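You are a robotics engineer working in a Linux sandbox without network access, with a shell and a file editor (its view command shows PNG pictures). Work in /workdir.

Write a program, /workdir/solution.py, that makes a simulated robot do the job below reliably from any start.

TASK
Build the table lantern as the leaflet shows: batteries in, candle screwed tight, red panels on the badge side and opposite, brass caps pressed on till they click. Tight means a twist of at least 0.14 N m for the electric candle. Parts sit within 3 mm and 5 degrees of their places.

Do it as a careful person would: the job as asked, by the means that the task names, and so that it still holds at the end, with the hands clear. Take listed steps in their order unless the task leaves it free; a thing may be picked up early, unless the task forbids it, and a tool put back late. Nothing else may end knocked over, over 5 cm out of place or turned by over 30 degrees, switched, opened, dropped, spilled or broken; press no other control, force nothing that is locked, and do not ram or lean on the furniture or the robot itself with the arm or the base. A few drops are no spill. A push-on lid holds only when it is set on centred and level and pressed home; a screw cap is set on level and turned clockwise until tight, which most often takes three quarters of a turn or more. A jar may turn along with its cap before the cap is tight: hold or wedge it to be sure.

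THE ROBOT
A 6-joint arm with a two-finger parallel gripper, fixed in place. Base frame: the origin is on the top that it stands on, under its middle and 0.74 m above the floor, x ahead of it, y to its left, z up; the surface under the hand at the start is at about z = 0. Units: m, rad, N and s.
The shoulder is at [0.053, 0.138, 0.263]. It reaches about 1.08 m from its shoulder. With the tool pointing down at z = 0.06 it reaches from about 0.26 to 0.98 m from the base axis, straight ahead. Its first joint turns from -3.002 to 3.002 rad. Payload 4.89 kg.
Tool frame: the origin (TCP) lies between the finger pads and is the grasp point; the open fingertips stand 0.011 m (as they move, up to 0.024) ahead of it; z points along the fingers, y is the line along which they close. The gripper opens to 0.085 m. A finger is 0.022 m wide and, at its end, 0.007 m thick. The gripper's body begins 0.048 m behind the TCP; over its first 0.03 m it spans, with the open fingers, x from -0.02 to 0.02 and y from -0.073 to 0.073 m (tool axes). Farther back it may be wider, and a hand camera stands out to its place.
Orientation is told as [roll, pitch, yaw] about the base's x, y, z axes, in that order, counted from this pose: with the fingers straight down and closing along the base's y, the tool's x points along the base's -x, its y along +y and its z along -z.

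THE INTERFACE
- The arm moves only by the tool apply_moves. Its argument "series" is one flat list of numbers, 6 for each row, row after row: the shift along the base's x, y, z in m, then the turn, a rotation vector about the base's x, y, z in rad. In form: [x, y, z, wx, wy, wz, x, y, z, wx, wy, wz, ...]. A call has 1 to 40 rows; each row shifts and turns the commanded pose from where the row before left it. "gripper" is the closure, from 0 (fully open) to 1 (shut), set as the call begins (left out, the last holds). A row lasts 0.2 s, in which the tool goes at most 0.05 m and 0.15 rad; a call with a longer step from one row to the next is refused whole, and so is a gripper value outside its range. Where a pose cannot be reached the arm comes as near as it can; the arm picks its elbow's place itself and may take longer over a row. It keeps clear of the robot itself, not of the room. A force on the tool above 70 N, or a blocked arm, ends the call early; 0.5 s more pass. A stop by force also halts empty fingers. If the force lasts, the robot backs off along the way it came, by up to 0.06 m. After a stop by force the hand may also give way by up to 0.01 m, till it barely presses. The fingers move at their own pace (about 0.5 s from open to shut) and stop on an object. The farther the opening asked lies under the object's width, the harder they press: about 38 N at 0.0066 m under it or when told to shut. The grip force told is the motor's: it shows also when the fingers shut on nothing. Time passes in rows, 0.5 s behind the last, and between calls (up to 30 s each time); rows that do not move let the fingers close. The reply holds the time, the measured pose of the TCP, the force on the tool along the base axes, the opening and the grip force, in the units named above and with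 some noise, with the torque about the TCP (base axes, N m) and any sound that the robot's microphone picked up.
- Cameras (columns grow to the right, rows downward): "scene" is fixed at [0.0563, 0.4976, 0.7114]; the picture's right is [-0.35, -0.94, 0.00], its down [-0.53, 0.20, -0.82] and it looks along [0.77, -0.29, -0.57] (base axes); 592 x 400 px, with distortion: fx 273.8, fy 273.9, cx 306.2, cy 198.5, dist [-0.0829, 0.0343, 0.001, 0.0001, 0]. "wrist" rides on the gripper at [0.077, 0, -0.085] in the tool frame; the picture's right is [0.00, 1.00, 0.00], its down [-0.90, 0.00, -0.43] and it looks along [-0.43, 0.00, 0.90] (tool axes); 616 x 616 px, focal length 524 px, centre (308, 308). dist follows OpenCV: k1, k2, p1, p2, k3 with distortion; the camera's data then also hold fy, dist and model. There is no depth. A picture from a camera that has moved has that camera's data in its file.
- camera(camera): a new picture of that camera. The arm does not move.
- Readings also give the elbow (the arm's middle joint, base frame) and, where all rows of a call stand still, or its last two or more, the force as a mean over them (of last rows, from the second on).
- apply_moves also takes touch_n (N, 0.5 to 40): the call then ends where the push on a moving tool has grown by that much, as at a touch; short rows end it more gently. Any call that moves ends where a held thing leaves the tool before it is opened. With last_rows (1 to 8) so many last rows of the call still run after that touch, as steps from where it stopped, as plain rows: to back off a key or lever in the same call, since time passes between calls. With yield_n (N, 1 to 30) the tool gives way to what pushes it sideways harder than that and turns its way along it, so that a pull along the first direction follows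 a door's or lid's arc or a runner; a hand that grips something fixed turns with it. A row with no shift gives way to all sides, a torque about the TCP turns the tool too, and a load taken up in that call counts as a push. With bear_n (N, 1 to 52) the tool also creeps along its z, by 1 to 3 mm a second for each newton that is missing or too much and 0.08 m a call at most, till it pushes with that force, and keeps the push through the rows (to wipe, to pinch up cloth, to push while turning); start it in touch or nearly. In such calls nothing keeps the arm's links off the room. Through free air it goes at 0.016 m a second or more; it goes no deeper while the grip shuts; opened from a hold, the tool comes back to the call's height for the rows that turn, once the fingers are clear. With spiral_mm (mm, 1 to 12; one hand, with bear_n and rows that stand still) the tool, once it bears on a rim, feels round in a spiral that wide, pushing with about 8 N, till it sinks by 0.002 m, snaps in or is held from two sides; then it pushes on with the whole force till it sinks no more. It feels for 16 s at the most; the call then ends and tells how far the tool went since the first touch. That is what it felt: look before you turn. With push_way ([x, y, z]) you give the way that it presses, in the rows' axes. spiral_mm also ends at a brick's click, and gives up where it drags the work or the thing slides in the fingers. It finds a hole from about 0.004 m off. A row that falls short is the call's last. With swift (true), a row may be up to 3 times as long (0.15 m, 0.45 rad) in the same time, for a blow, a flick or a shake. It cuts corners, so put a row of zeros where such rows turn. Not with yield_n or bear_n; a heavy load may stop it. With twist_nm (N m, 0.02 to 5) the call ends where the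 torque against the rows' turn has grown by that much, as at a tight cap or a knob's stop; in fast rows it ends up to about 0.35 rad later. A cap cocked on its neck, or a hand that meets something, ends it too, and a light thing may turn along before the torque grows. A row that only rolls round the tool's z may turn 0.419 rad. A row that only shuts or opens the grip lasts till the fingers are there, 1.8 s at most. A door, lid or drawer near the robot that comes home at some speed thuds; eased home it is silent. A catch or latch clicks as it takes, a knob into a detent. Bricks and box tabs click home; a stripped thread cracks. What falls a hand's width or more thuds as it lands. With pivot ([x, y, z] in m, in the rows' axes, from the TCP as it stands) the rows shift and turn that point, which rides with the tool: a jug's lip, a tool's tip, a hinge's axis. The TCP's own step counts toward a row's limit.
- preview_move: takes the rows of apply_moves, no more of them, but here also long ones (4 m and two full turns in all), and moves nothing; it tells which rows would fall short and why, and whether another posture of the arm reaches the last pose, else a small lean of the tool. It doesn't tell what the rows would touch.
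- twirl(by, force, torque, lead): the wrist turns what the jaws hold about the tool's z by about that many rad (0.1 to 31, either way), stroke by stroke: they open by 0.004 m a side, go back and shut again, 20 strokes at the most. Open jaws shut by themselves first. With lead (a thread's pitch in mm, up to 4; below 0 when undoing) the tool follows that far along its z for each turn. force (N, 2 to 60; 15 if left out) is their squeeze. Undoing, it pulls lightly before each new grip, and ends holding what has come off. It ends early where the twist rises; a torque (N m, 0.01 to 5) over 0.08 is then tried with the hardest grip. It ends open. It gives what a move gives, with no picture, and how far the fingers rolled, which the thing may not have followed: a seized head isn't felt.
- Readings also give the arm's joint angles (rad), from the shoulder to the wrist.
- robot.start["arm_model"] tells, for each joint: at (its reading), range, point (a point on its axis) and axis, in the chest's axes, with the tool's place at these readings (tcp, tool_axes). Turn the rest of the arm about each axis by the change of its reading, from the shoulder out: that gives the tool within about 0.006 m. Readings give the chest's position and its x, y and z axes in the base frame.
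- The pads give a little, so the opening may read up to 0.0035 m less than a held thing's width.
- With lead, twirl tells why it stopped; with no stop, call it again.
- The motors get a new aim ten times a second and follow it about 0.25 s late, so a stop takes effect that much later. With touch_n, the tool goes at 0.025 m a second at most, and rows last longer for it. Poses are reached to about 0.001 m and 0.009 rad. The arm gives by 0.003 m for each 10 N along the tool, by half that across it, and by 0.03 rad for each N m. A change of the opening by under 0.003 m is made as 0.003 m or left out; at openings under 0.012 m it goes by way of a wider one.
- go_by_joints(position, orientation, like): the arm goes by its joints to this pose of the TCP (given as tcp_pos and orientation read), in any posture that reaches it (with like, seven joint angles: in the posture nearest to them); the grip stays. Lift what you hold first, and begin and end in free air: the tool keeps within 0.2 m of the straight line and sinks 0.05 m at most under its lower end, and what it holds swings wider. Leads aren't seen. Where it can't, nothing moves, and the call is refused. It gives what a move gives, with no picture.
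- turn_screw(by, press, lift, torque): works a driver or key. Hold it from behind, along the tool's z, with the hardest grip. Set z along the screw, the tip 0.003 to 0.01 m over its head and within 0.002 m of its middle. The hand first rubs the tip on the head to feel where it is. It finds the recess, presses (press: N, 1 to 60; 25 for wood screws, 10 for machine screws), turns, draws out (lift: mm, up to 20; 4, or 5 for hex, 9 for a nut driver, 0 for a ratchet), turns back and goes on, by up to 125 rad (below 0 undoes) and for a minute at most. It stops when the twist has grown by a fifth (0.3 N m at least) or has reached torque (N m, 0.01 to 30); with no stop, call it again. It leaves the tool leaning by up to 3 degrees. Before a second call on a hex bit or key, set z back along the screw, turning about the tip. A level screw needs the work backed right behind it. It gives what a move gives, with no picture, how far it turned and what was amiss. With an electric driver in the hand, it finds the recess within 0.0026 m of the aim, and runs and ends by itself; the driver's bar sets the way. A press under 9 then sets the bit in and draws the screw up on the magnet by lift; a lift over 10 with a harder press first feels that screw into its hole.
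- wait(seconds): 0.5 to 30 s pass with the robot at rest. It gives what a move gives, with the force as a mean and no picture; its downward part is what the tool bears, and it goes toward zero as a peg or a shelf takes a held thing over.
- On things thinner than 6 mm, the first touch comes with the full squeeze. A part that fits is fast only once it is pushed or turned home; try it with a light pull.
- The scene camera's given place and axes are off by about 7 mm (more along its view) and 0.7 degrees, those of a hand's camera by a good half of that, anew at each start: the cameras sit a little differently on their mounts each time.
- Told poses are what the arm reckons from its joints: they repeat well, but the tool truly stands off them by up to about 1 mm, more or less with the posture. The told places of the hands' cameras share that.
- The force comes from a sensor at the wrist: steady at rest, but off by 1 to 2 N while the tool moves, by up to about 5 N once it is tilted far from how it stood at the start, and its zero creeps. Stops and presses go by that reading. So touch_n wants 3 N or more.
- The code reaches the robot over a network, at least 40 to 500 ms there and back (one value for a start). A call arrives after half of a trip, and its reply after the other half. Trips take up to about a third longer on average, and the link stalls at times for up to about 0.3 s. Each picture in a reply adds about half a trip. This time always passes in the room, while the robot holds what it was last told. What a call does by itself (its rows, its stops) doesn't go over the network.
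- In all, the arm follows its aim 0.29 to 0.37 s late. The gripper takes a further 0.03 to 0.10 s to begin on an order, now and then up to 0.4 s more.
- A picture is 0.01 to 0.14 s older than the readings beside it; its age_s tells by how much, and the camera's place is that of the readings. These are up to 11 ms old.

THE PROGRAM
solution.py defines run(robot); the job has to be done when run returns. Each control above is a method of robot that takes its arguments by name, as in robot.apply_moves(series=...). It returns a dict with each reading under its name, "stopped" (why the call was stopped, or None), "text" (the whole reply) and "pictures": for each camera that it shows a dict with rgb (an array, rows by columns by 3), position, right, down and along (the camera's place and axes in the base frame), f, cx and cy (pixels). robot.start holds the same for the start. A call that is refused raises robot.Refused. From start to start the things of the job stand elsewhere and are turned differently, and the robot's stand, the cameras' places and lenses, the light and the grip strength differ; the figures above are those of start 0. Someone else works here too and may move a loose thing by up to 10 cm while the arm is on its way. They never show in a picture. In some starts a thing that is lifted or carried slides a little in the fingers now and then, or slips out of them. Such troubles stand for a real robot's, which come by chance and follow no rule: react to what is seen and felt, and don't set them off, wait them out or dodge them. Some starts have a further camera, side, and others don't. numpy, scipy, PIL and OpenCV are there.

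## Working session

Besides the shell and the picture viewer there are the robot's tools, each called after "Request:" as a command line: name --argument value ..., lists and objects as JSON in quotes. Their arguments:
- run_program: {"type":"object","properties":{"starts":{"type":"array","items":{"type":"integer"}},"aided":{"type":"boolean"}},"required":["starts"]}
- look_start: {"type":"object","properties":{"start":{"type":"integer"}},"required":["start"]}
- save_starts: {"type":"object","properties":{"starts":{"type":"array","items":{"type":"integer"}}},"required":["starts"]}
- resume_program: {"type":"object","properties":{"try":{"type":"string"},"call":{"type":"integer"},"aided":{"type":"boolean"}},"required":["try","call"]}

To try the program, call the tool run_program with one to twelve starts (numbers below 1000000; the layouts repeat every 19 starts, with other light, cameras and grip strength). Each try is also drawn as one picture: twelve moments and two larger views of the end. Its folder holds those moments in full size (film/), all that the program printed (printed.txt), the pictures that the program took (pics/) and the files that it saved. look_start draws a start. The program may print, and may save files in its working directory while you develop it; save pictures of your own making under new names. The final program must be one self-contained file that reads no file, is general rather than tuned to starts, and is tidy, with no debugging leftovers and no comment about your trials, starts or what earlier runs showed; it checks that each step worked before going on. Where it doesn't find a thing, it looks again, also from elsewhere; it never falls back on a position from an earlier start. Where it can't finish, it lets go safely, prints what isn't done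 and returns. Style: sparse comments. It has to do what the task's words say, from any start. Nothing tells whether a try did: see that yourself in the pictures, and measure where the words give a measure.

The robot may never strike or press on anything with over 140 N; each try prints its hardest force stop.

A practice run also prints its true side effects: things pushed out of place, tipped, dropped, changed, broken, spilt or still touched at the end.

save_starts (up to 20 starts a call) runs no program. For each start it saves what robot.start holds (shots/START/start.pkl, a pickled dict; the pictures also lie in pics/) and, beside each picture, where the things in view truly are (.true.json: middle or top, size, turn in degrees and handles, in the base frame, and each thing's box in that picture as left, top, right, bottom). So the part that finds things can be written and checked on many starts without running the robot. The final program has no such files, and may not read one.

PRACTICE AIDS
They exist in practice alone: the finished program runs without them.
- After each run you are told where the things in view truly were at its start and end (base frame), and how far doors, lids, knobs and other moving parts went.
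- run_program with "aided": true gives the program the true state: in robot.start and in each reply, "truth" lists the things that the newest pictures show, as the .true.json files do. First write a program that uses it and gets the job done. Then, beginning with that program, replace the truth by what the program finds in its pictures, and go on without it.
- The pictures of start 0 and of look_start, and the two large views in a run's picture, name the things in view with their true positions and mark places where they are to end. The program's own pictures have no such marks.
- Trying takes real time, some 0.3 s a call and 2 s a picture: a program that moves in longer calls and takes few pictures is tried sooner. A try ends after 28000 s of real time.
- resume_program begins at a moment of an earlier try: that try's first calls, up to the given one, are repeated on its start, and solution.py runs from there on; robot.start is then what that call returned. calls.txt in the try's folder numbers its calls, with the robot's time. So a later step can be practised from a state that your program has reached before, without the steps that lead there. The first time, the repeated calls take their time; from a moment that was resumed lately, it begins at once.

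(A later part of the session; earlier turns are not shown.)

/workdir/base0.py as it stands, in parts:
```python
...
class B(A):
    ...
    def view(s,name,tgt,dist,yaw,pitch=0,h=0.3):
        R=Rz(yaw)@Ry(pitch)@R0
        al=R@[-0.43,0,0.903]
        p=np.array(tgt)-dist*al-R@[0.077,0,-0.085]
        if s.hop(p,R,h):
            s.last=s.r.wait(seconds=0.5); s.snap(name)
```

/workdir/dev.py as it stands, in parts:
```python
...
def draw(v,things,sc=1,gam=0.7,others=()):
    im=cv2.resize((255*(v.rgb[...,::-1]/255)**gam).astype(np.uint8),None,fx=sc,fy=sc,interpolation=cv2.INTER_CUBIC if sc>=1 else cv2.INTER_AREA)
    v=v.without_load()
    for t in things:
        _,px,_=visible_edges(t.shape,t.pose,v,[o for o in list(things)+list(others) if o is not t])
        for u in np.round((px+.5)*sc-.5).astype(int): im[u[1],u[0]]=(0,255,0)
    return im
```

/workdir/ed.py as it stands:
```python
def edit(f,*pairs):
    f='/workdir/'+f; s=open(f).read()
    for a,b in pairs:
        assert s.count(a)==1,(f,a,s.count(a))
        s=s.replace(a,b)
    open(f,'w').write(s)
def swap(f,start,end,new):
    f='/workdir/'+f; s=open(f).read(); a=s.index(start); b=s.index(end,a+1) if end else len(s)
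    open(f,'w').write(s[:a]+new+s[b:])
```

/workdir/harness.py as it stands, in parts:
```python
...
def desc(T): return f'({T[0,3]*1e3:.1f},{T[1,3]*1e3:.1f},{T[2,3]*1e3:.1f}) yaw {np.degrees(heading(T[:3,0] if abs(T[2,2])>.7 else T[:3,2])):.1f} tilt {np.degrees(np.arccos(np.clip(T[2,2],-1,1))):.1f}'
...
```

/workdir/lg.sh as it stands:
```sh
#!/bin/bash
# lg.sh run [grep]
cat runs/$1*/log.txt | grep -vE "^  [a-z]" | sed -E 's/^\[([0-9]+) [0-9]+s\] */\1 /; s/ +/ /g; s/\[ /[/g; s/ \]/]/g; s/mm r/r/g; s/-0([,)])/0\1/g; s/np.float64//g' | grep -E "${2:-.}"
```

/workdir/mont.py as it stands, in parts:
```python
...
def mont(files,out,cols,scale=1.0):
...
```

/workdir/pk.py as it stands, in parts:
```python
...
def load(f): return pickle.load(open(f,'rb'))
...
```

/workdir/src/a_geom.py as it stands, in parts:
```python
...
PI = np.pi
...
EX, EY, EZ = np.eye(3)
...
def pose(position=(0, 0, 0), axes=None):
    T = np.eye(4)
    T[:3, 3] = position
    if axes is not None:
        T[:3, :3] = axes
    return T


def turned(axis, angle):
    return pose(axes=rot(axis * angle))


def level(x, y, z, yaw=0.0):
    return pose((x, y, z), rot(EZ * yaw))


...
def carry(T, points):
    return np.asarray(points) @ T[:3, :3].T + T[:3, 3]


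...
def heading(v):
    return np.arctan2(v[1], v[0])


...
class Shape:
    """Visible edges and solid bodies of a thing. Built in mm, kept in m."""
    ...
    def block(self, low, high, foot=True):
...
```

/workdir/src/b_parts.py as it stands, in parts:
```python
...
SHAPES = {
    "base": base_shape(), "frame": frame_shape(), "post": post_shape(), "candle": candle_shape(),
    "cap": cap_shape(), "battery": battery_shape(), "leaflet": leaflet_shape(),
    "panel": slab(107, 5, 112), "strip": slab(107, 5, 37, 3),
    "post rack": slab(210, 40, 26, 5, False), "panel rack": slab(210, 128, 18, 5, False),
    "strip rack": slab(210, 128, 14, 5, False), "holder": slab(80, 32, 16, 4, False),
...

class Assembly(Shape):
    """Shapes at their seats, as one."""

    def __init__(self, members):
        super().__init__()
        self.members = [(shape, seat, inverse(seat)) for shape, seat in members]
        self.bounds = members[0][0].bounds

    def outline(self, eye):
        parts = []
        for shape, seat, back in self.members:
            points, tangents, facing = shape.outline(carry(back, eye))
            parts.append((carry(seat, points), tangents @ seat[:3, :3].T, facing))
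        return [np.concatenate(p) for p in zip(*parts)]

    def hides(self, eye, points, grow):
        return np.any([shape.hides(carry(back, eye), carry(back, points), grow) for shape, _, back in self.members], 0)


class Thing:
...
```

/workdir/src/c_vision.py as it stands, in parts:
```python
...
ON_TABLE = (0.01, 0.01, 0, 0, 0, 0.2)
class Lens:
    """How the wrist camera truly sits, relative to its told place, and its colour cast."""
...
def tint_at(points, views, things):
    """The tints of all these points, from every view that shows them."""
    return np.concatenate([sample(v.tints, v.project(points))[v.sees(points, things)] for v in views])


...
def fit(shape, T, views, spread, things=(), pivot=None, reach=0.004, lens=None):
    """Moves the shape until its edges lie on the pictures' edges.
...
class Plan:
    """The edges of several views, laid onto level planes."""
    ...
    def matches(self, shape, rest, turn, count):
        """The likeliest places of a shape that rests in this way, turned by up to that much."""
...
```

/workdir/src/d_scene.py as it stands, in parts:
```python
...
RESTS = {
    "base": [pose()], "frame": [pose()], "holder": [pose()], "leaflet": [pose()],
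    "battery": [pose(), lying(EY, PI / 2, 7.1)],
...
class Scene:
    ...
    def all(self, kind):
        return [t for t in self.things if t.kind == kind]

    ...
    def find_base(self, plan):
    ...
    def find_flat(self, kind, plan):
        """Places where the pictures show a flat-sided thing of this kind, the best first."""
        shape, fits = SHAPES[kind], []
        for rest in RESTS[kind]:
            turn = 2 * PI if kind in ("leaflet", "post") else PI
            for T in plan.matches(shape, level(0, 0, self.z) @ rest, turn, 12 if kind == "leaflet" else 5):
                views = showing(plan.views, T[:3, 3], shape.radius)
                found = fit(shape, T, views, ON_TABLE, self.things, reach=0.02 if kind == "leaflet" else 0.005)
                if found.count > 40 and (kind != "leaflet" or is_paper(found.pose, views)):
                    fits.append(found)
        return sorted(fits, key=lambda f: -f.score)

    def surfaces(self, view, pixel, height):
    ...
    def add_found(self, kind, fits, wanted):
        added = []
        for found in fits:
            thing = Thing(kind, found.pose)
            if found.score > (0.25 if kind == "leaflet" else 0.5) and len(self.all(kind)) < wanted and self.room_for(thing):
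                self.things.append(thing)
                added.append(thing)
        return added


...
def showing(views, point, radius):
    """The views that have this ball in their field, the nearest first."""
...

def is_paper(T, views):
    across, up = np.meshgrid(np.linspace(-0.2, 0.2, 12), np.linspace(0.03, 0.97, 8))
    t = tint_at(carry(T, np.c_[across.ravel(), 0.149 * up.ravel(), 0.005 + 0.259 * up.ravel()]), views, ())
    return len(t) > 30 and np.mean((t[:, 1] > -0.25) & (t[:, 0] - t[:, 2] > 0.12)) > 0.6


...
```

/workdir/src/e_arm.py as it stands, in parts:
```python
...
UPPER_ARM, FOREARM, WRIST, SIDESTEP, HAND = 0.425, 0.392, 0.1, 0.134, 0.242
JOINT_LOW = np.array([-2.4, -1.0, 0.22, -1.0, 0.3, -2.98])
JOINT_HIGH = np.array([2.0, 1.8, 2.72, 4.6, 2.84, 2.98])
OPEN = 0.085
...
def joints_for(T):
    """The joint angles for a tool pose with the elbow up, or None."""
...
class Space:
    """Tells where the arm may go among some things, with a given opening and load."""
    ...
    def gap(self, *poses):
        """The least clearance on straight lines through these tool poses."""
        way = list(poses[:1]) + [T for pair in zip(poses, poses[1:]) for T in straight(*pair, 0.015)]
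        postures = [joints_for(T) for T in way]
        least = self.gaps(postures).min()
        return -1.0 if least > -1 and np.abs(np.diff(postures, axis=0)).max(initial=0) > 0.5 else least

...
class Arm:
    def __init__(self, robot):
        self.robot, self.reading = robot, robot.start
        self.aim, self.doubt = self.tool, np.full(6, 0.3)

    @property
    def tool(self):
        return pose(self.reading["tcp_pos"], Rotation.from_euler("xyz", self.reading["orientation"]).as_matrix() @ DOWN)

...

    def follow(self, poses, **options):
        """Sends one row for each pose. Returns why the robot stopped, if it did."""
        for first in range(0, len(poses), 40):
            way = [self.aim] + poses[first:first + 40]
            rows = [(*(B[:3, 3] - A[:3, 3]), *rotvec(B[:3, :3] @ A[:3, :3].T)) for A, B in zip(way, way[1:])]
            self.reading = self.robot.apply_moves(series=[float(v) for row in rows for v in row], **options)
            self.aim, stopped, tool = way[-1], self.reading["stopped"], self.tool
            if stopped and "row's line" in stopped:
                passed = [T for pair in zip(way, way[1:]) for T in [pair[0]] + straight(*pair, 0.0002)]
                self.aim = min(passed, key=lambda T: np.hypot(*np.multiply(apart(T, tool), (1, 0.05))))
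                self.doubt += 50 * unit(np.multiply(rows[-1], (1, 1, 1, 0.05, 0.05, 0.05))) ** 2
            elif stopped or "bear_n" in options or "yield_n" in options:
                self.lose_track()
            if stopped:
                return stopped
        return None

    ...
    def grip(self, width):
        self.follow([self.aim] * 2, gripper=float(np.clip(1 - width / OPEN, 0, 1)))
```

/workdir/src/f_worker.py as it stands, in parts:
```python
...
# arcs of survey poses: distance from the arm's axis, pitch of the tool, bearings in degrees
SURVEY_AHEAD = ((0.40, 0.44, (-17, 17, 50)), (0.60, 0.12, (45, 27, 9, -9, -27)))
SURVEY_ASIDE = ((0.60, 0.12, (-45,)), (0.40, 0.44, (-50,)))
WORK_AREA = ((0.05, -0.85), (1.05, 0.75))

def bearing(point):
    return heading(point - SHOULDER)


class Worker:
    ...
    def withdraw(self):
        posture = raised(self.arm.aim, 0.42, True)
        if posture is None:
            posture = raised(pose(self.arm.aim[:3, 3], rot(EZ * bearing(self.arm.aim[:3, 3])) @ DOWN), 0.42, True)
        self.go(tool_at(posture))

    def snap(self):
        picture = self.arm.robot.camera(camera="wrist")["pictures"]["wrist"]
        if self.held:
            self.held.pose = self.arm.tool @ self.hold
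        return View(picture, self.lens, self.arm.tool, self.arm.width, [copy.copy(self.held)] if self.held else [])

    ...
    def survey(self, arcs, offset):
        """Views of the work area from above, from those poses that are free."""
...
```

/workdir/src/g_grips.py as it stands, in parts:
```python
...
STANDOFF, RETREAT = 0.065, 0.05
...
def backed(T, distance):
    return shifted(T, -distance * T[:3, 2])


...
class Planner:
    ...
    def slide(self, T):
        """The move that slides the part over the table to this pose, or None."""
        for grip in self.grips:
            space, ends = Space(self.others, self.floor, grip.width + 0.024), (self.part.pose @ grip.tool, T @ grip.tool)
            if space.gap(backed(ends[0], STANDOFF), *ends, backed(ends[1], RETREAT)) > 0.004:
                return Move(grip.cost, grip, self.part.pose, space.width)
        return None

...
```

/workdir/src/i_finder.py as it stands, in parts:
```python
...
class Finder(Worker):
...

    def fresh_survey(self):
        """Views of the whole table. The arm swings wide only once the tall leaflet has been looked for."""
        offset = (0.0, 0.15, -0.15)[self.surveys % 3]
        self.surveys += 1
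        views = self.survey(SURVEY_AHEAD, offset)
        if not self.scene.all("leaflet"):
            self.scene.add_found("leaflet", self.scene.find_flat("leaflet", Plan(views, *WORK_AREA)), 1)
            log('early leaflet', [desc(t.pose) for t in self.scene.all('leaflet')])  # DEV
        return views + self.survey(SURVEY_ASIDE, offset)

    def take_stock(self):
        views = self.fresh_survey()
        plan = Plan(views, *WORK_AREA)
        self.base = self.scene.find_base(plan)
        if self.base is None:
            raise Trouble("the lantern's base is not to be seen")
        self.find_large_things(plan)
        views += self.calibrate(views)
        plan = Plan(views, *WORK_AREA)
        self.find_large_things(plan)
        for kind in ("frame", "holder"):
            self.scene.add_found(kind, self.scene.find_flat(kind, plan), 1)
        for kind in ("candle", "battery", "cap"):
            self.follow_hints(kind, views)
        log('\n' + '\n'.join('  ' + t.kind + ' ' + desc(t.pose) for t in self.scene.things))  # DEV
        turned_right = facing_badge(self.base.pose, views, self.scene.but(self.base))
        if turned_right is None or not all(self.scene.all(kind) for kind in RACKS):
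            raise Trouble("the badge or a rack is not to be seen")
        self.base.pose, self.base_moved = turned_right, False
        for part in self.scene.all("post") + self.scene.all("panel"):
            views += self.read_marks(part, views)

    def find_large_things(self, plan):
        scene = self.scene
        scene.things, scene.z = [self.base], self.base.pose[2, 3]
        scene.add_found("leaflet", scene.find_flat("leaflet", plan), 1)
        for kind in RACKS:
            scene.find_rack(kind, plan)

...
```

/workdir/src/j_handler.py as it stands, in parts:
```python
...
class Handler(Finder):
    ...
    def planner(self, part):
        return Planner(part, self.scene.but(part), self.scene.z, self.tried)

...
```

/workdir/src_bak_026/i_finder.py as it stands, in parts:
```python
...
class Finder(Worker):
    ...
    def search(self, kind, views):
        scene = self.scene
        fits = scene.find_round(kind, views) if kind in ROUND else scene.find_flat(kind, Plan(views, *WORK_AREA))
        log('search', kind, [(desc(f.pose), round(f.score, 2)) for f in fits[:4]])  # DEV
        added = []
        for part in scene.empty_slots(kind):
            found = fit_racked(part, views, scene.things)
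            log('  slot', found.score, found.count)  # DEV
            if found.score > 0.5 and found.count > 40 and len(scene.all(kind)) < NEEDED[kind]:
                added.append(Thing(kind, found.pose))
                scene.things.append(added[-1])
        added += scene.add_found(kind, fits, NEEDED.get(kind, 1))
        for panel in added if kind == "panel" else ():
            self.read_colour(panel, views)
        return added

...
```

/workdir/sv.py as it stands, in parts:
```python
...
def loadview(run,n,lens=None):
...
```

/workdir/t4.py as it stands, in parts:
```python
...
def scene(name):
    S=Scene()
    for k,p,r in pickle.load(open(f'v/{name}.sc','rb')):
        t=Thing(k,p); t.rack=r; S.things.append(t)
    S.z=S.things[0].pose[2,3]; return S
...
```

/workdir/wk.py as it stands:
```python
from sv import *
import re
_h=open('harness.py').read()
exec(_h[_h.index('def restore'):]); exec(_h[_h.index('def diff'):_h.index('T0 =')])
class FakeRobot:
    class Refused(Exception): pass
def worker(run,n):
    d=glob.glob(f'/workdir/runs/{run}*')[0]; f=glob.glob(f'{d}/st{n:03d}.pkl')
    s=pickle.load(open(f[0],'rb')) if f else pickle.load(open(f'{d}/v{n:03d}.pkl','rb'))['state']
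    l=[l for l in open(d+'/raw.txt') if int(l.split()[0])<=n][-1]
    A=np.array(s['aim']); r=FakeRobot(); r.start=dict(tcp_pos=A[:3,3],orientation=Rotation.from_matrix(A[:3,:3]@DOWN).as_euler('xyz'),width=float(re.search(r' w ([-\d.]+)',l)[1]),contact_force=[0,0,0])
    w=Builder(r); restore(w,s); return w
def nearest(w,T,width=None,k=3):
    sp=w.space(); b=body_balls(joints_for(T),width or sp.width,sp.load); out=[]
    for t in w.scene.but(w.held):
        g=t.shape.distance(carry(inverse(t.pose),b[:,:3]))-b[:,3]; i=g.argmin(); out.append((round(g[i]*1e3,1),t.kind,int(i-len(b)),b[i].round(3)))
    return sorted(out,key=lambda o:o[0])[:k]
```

```bash
cd /workdir && ./lg.sh 026_start47 | awk '$1>=55' | cut -c1-170 | head -50; grep -A40 "^\[111" runs/026_start47/log.txt | grep -E "base|rack"; cat > t20.py <<'EOF'
from wk import *
w=worker('026_start47',189); lf=w.scene.all('leaflet')[0]
T=level(.4798,-.1607,.02,np.radians(89)); m=w.planner(lf).slide(T); B=backed(lf.pose@m.grip.tool,STANDOFF)
print(desc(w.arm.aim),joints_for(w.arm.aim),joints_for(B),nearest(w,w.arm.aim),nearest(w,B))
EOF
python3 t20.py
```

```text
59 lantern d(0.1,-0.0,-0.0)r(0,0,0) 0.9 287
59 lantern d(-0.0,-0.1,0.0)r(0,0,0) 0.932 287
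59 lantern d(-0.0,0.0,0.1)r(0,0,0) 0.859 287
59 lantern d(0.0,0.0,-0.0)r(0,0,0) 0.933 287
62 lantern d(0.9,2.1,0.0)r(0,0,9) 0.13 180
62 SETBACK the lantern does not show where it was
92 lantern d(-0.0,-0.2,0.0)r(0,0,0) 0.92 238
92 lantern d(0.1,0.0,0.0)r(0,0,0) 0.926 242
92 lantern d(0.1,-0.0,0.2)r(0,0,0) 0.932 242
92 lantern d(-0.1,0.1,-0.0)r(0,0,0) 0.939 242
95 lantern d(-0.1,0.2,-0.2)r(0,0,0) 0.861 177
97 felt base (686.6,-314.6,19.9) yaw 65.5 tilt 0.0 [-4.73 -1.44 0.83] [0.03 -3.49 4.18]
99 hint candle (701.9,-91.4,43.9) yaw -98.8 tilt 90.0 0.825 -> ['(701.8,-91.6,43.9) yaw -98.8 tilt 90.0']
101 hint battery (800.3,44.4,19.9) yaw 0.0 tilt 0.0 0.791 -> ['(800.5,44.4,19.9) yaw 0.0 tilt 0.0']
103 hint battery (821.5,-440.3,19.9) yaw -0.0 tilt 0.0 0.781 -> ['(822.2,-440.7,19.9) yaw -0.0 tilt 0.0']
105 hint cap (805.0,-269.9,28.9) yaw 87.1 tilt 90.0 0.644 -> ['(805.0,-269.8,28.9) yaw 87.2 tilt 90.0']
107 hint cap (570.1,-226.4,28.9) yaw -109.3 tilt 90.0 0.628 -> ['(570.0,-226.5,28.9) yaw -109.1 tilt 90.0']
109 hint cap (610.2,-213.7,28.9) yaw -7.4 tilt 90.0 0.592 -> ['(609.7,-213.7,28.9) yaw -7.5 tilt 90.0']
111 hint cap (528.6,101.8,28.9) yaw 126.8 tilt 90.0 0.583 -> ['(529.0,102.0,28.9) yaw 127.7 tilt 90.0']
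111 
111 SETBACK the badge or a rack is not to be seen
141 lantern d(-0.1,0.0,0.0)r(0,0,0) 0.918 236
141 lantern d(0.0,-0.1,0.0)r(0,0,0) 0.911 241
141 lantern d(-0.2,0.1,0.0)r(0,0,0) 0.896 256
141 lantern d(0.3,-0.0,-0.0)r(0,0,0) 0.964 237
144 lantern d(0.0,-0.2,0.0)r(0,0,0) 0.875 177
146 felt base (686.6,-314.7,20.0) yaw 65.5 tilt 0.1 [-4.61 -1.23 0.8] [0.26 -3.93 5.2]
148 hint candle (701.8,-91.4,44.0) yaw -98.7 tilt 90.0 0.796 -> ['(701.9,-91.4,44.0) yaw -98.9 tilt 90.0']
150 hint battery (821.9,-441.2,20.0) yaw -0.0 tilt 0.0 0.922 -> ['(815.4,-439.8,27.1) yaw -6.6 tilt 90.0']
152 hint cap (804.9,-270.1,29.0) yaw 86.0 tilt 90.0 0.653 -> ['(804.8,-269.9,29.0) yaw 86.9 tilt 90.0']
154 hint cap (570.0,-226.4,29.0) yaw -108.6 tilt 90.0 0.637 -> ['(570.0,-226.6,29.0) yaw -109.1 tilt 90.0']
156 hint cap (528.8,102.0,29.0) yaw 127.6 tilt 90.0 0.611 -> ['(570.0,-226.6,29.0) yaw -109.1 tilt 90.0']
158 hint cap (528.8,102.0,29.0) yaw 127.6 tilt 90.0 0.611 -> ['(528.9,102.1,29.0) yaw 127.1 tilt 90.0']
160 hint cap (610.2,-213.7,29.0) yaw -8.0 tilt 90.0 0.587 -> ['(610.0,-213.8,29.0) yaw -7.3 tilt 90.0']
160 
162 marks post 1
162 marks post 0
162 marks post 0
166 marks post 2
168 marks panel 1
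168 marks panel 0
168 marks panel 0
168 marks panel 0
168 TAKE cap (804.8,-269.9,29.0) yaw 86.9 tilt 90.0 0.275 [-0.39 0.97 1.27 2.37 1.92 1.21]
171 confirm d(0.0,0.1,-0.2)r(-5,0,0) 0.743 62
173 gripped 0.018 d(0.3,0.3,0.5)r(-3,3,-4) [-0.5 0.3 1.7] 42.7
174 DOWN (435.2,-501.0,29.0) yaw -120.0 tilt 90.0
178 TAKE cap (610.0,-213.8,29.0) yaw -7.3 tilt 90.0 0.469 [-0.56 0.69 1.72 2.25 1.64 2.72]
181 confirm d(0.0,0.1,-0.0)r(10,0,0) 0.628 60
183 gripped 0.018 d(0.9,-1.0,0.3)r(-2,4,1) [0.1 0.1 0.4] 42.7
  base (686.6,-314.6,19.9) yaw 65.5 tilt 0.0
  post rack (539.9,-64.6,19.9) yaw 90.0 tilt 0.0
  panel rack (580.1,-580.4,19.9) yaw 89.9 tilt 0.0
[111 1555s] SETBACK the badge or a rack is not to be seen
[146 1675s] felt base (686.6,-314.7,20.0) yaw 65.5 tilt 0.1 [-4.61 -1.23  0.8 ] [ 0.26 -3.93  5.2 ]
  base (686.6,-314.7,20.0) yaw 65.5 tilt 0.0
  post rack (539.9,-64.7,20.0) yaw 90.1 tilt 0.0
  panel rack (580.2,-580.3,20.0) yaw 89.9 tilt 0.0
  strip rack (744.8,-579.7,20.0) yaw 90.0 tilt 0.0
(777.7,-57.8,95.4) yaw 59.9 tilt 170.5 [-0.2142  0.7939  1.3775  2.1183  1.7281  1.8862] [-1.7624 -0.8363  2.3537  1.3464  1.0734 -0.3473] [(np.float64(37.7), 'cap', -234, array([ 0.759, -0.055,  0.076,  0.004])), (np.float64(47.4), 'holder', -109, array([ 0.788, -0.081,  0.074,  0.   ])), (np.float64(47.5), 'frame', -208, array([ 0.753, -0.06 ,  0.074,  0.   ]))] [(np.float64(7.9), 'leaflet', -47, array([0.207, 0.025, 0.31 , 0.07 ])), (np.float64(257.7), 'post', -105, array([ 0.307, -0.169,  0.332,  0.   ])), (np.float64(259.9), 'post', -13, array([ 0.197, -0.027,  0.263,  0.08 ]))]
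```

```bash
cd /workdir && python3 - <<'EOF'
from ed import *
edit('src/e_arm.py',
('-1.0, 0.3, -2.98','-1.0, 0.45, -2.98'),('4.6, 2.84, 2.98','4.6, 2.6, 2.98'),
('''        self.aim, self.doubt = self.tool, np.full(6, 0.3)
''','''        self.aim, self.doubt = self.tool, np.full(6, 0.3)
        self.clicked = self.leant = False
'''),
('''            self.aim, stopped, tool = way[-1], self.reading["stopped"], self.tool
''','''            self.aim, stopped, tool = way[-1], self.heed_reply(), self.tool
'''),
('''    def follow(self''','''    def heed_reply(self):
        """Notes what the last reply tells. Returns why the move counts as cut short, if it does."""
        text = self.reading["text"]
        self.clicked |= "snap" in text or "click" in text
        if "leant on" in text and not self.leant:
            self.leant = True
            return "the arm touched something"
        return "a pose is out of reach" if "out of reach" in text else self.reading["stopped"]

    def follow(self'''))

edit('src/b_parts.py',('''

class Assembly''','''FRAME_HANDLE = Shape(2).block((-47.4, -6.4, 39.6), (47.4, 6.4, 50.4))


class Assembly'''))
edit('src/d_scene.py',
('''                found = fit(shape, T, views, ON_TABLE, self.things, reach=0.02 if kind == "leaflet" else 0.005)
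                if found.count > 40 and (kind != "leaflet" or is_paper(found.pose, views)):
                    fits.append(found)
        return sorted(fits, key=lambda f: -f.score)
''','''                if kind == "frame":
                    T = max((T, T @ turned(EZ, PI / 2)), key=lambda P: fit(FRAME_HANDLE, P, views, ON_TABLE).score)
                fits.append(fit(shape, T, views, ON_TABLE, self.things, reach=0.005))
        return sorted((f for f in fits if f.count > 40), key=lambda f: -f.support)

    def find_leaflet(self, plan):
        """Adds the leaflet if it shows."""
        shape, fits = SHAPES["leaflet"], []
        for T in plan.matches(shape, level(0, 0, self.z), 2 * PI, 16):
            found = fit(shape, T, plan.views, (0.02, 0.02, 0.005, 0, 0, 0.2), self.things, reach=0.02)
            if found.count > 120 and found.score > 0.25 and is_paper(found.pose, plan.views):
                fits.append(found)
        log('leaflet', [(desc(f.pose), round(f.score, 2), f.count) for f in sorted(fits, key=lambda f: -f.score)[:3]])  # DEV
        if fits:
            T = max(fits, key=lambda f: f.score ** 2 * f.count).pose
            self.things.append(Thing("leaflet", level(*T[:2, 3], self.z, heading(T[:3, 0]))))
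'''),
('''            turn = 2 * PI if kind in ("leaflet", "post") else PI
            for T in plan.matches(shape, level(0, 0, self.z) @ rest, turn, 12 if kind == "leaflet" else 5):
''','''            for T in plan.matches(shape, level(0, 0, self.z) @ rest, 2 * PI if kind == "post" else PI, 5):
'''),
('found.score > (0.25 if kind == "leaflet" else 0.5) and','found.score > 0.5 and'),
(', "holder": [pose()], "leaflet": [pose()],',', "holder": [pose()],'),
('''def is_paper''','''def table_colour(views):
    """The middling colour of the cooler parts of the pictures, most of which are table."""
    logs = np.concatenate([view.logs[:view.size[1] // 2:8, ::8].reshape(-1, 3) for view in views])
    warmth = logs[:, 0] - logs[:, 2]
    return np.median(logs[warmth < np.percentile(warmth, 5) + 0.2], axis=0)


def is_paper'''))
edit('src/f_worker.py',
('''SURVEY_AHEAD = ((0.40, 0.44, (-17, 17, 50)), (0.60, 0.12, (45, 27, 9, -9, -27)))
SURVEY_ASIDE = ((0.60, 0.12, (-45,)), (0.40, 0.44, (-50,)))
''','''SURVEY_LEFT = ((0.40, 0.44, (17, 50)), (0.60, 0.12, (45, 27, 9, -9)))
SURVEY_RIGHT = ((0.60, 0.12, (-27, -45)), (0.40, 0.44, (-50, -17)))
'''),
('''    def snap(self)''','''    def open_to(self, width):
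        """Sets the opening of the empty fingers, first rising clear of anything that they would meet."""
        if Space(self.scene.things, self.scene.z, width).gap(self.arm.aim) < 0.004:
            self.withdraw()
        self.arm.grip(width)

    def snap(self)'''))
swap('src/i_finder.py','    def fresh_survey','    def take_stock','''    def fresh_survey(self):
        """Views of the whole table. A swing to the right brings the shoulder forward, so the leaflet is sought first."""
        offset = (0.0, 0.15, -0.15)[self.surveys % 3]
        self.surveys += 1
        views = self.survey(SURVEY_LEFT, offset)
        if not self.lens.cast.any():
            self.lens.cast = table_colour(views)
        if not self.scene.all("leaflet"):
            self.scene.find_leaflet(Plan(views, *WORK_AREA))
        return views + self.survey(SURVEY_RIGHT, offset)

''')
edit('src/i_finder.py',
('''        scene.add_found("leaflet", scene.find_flat("leaflet", plan), 1)
''','''        scene.find_leaflet(plan)
'''))
EOF
cat > t18.py <<'EOF'
from wk import *
log=lambda *a:0
import dev; dev.log=log
for d in sorted(glob.glob('runs/02[56]*')):
    ns=[int(f[-7:-4]) for f in sorted(glob.glob(d+'/v0*.pkl'))][:10]
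    lens=Lens(); vs=[loadview(d[5:],n,lens) for n in ns]
    left=[v for v in vs if bearing(v.tool[:3,3])>-.2]; lens.cast=table_colour(left)
    fin=np.array(pickle.load(open(sorted(glob.glob(d+'/v*.pkl'))[-1],'rb'))['state']['cast'])
    sc=Scene(); sc.find_leaflet(Plan(left,*WORK_AREA)); e=[desc(t.pose)[:-9] for t in sc.things]
    plan=Plan(vs,*WORK_AREA); b=sc.find_base(plan); sc.things=[b]; sc.z=b.pose[2,3]; sc.find_leaflet(plan)
    f=sc.find_flat('frame',plan)[0]; w=showing(vs,f.pose[:3,3],.1)
    print(d[-2:],(lens.cast-fin).round(2),e,[desc(t.pose)[:-9] for t in sc.all('leaflet')],[round(fit(FRAME_HANDLE,f.pose@turned(EZ,a),w,ON_TABLE).score,2) for a in (0,PI/2)],flush=True)
EOF
time python3 t18.py
```

```text
38 [-0.09  0.01  0.18] ['(471.6,238.9,0.0) yaw 64.5'] ['(471.6,238.8,-1.1) yaw 64.5'] [0.75, 0.06]
39 [-0.05 -0.02  0.04] [] ['(499.3,-417.5,19.2) yaw 92.4'] [0.57, 0.06]
40 [-0.    0.04  0.1 ] [] ['(487.3,-379.0,13.5) yaw 85.5'] [0.56, 0.03]
42 [-0.04 -0.04 -0.02] [] ['(471.4,-198.8,18.2) yaw 103.4'] [0.66, 0.02]
43 [-0.06 -0.02  0.04] [] ['(479.4,-374.4,12.8) yaw 94.2'] [0.67, 0.03]
44 [-0.11 -0.09 -0.03] [] ['(474.9,-343.2,18.2) yaw 99.6'] [0.55, 0.04]
45 [-0.03 -0.    0.05] [] ['(463.9,-365.4,18.8) yaw 92.3'] [0.65, 0.04]
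46 [-0.01  0.03  0.09] [] ['(510.3,-417.1,22.8) yaw 84.1'] [0.56, 0.07]
47 [-0.13 -0.12 -0.1 ] [] ['(480.5,-173.8,19.4) yaw 96.7'] [0.55, 0.03]
48 [-0.03 -0.01  0.01] [] ['(425.7,-353.2,29.8) yaw 78.5'] [0.57, 0.04]
49 [4.65 4.71 4.74] ['(728.8,-69.8,0.0) yaw 90.0'] ['(476.0,-389.8,26.2) yaw 80.0'] [0.64, 0.03]
50 [-0.04  0.    0.06] [] ['(447.2,-382.8,15.1) yaw 86.7'] [0.59, 0.05]
51 [0.02 0.07 0.15] [] ['(479.9,-438.7,16.7) yaw 89.3'] [0.48, 0.03]
52 [-0.03  0.    0.06] [] ['(483.6,-326.3,17.2) yaw 96.6'] [0.65, 0.04]
53 [-0.11 -0.08 -0.02] [] ['(477.8,-334.9,17.2) yaw 80.1'] [0.52, 0.05]
54 [4.48 4.52 4.56] [] ['(474.0,-392.1,15.6) yaw 100.8'] [0.66, 0.03]
55 [4.46 4.54 4.59] [] ['(438.3,-266.0,12.3) yaw 89.6'] [0.43, 0.05]
56 [-0.1  -0.08 -0.04] [] ['(471.5,-261.6,12.6) yaw 86.1'] [0.56, 0.05]
57 [4.47 4.54 4.53] ['(436.8,257.2,0.0) yaw 55.0'] ['(436.7,257.0,-10.7) yaw 55.0'] [0.74, 0.07]
real	4m7.052s
user	4m10.256s
sys	0m2.278s
```

```bash
cd /workdir && cat > t21.py <<'EOF'
from wk import *
ims=[]
lens=loadview('026_start47',171).lens
ns=[int(f[-7:-4]) for f in sorted(glob.glob('runs/026_start47/v*.pkl'))]
for sel in (ns[:10],[n for n in ns if 111<n<135][:10]):
    vs=[loadview('026_start47',n,lens) for n in sel]; sc=Scene(z=.02); sc.find_leaflet(Plan(vs,*WORK_AREA))
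    ims+=[draw(vs[i],sc.things,.6) for i in (0,9)]
ns=[int(f[-7:-4]) for f in sorted(glob.glob('runs/026_start49/v*.pkl'))][:10]
lens=Lens(); vs=[loadview('026_start49',n,lens) for n in ns]; left=[v for v in vs if bearing(v.tool[:3,3])>-.2]; lens.cast=table_colour(left)
sc=Scene(); sc.find_leaflet(Plan(left,*WORK_AREA)); ims+=[draw(v,sc.things,.6) for v in left[-2:]]
mont([np.where(cv2.dilate((i==(0,255,0)).all(2).astype(np.uint8),None)[...,None],(0,255,0),i).astype(np.uint8) for i in ims],'v/a.png',3,1)
EOF
python3 t21.py
```

```text
leaflet [('(477.3,-178.8,21.6) yaw 96.4 tilt 0.0', 0.84, 530), ('(493.4,-321.5,21.6) yaw 96.4 tilt 0.0', 0.51, 446), ('(469.1,-111.6,25.6) yaw 96.3 tilt 0.0', 0.44, 529)]
leaflet [('(459.5,-162.7,21.6) yaw 96.5 tilt 0.0', 0.81, 447), ('(467.5,-238.6,25.2) yaw 96.5 tilt 0.0', 0.47, 417), ('(450.2,-79.6,22.1) yaw 96.3 tilt 0.0', 0.47, 471)]
leaflet [('(728.8,-69.8,0.9) yaw 90.0 tilt 0.0', 0.34, 353)]
```

View /workdir/v/a.png

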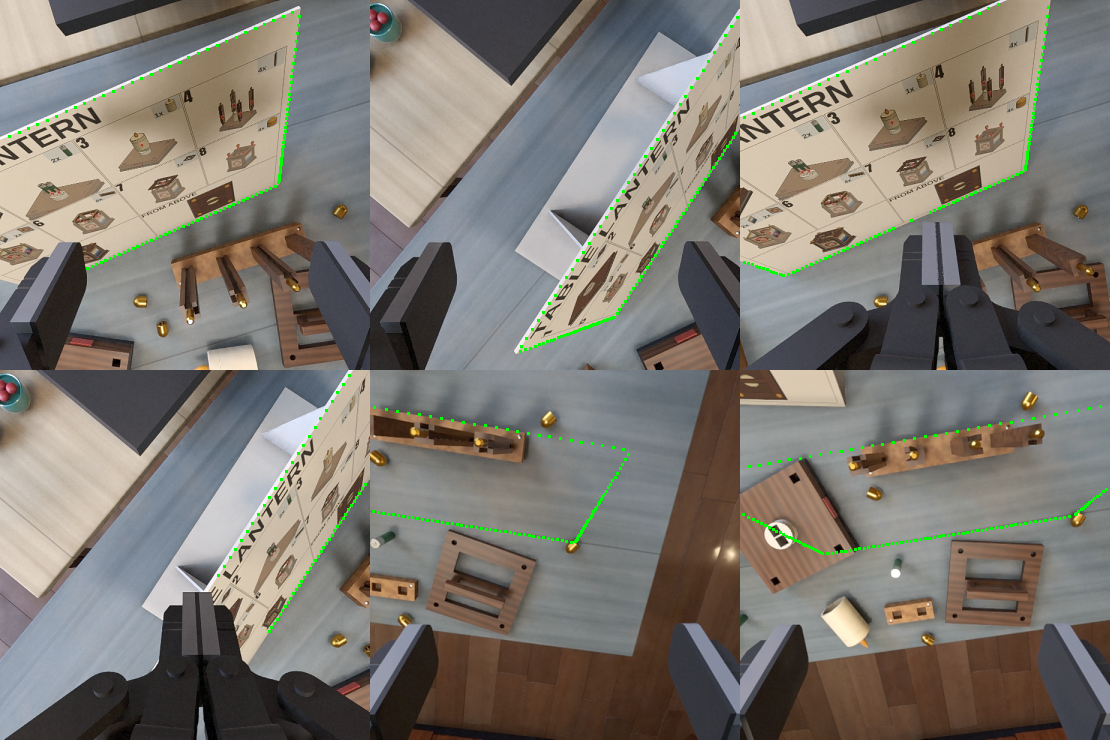

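```bash
cd /workdir && cat > t21.py <<'EOF'
from wk import *
def st(T,views):
    across, up = np.meshgrid(np.linspace(-0.2, 0.2, 12), np.linspace(0.03, 0.97, 8))
    t = tint_at(carry(T, np.c_[across.ravel(), 0.149 * up.ravel(), 0.005 + 0.259 * up.ravel()]), views, ())
    return np.percentile(t[:,1],[30,50]).round(2),np.percentile(t[:,0]-t[:,2],[10,40]).round(2)
for d in sorted(glob.glob('runs/02[456]*')):
    ns=[int(f[-7:-4]) for f in sorted(glob.glob(d+'/v*.pkl'))]
    lens=Lens(); vs=[loadview(d[5:],n,lens) for n in ns[:10]]
    left=[v for v in vs if bearing(v.tool[:3,3])>-.2]; lens.cast=table_colour(left)
    if d[-2:]=='49': print('false',st(level(.7288,-.0698,0,PI/2),left))
    if len(ns)>20: print(d[-2:],st([t for t in loadview(d[5:],ns[18]).things if t.kind=='leaflet'][0].pose,vs))
EOF
python3 t21.py | sed 's/array//g' | paste - - -
```

```text
20 (([0.2 , 0.35]), ([0.45, 0.46]))	21 (([0.27, 0.39]), ([0.4 , 0.41]))	23 (([0.3 , 0.55]), ([0.35, 0.37]))
38 (([0.14, 0.38]), ([0.5 , 0.53]))	39 (([0.22, 0.38]), ([0.41, 0.42]))	40 (([-0.05,  0.3 ]), ([0.2 , 0.44]))
42 (([0.2 , 0.47]), ([0.24, 0.34]))	43 (([0.23, 0.43]), ([0.37, 0.39]))	44 (([0.31, 0.47]), ([0.36, 0.41]))
45 (([0.2 , 0.37]), ([0.4 , 0.41]))	46 (([0.15, 0.33]), ([0.38, 0.44]))	47 (([-0.5 , -0.35]), ([0.22, 0.29]))
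48 (([0.26, 0.33]), ([0.34, 0.36]))	false (([-0.11, -0.05]), ([0.08, 0.13]))	50 (([0.32, 0.43]), ([0.41, 0.43]))
51 (([0.26, 0.39]), ([0.4 , 0.42]))	52 (([0.24, 0.36]), ([0.37, 0.4 ]))	53 (([0.25, 0.46]), ([0.38, 0.4 ]))
56 (([0.14, 0.42]), ([0.15, 0.38]))		
```

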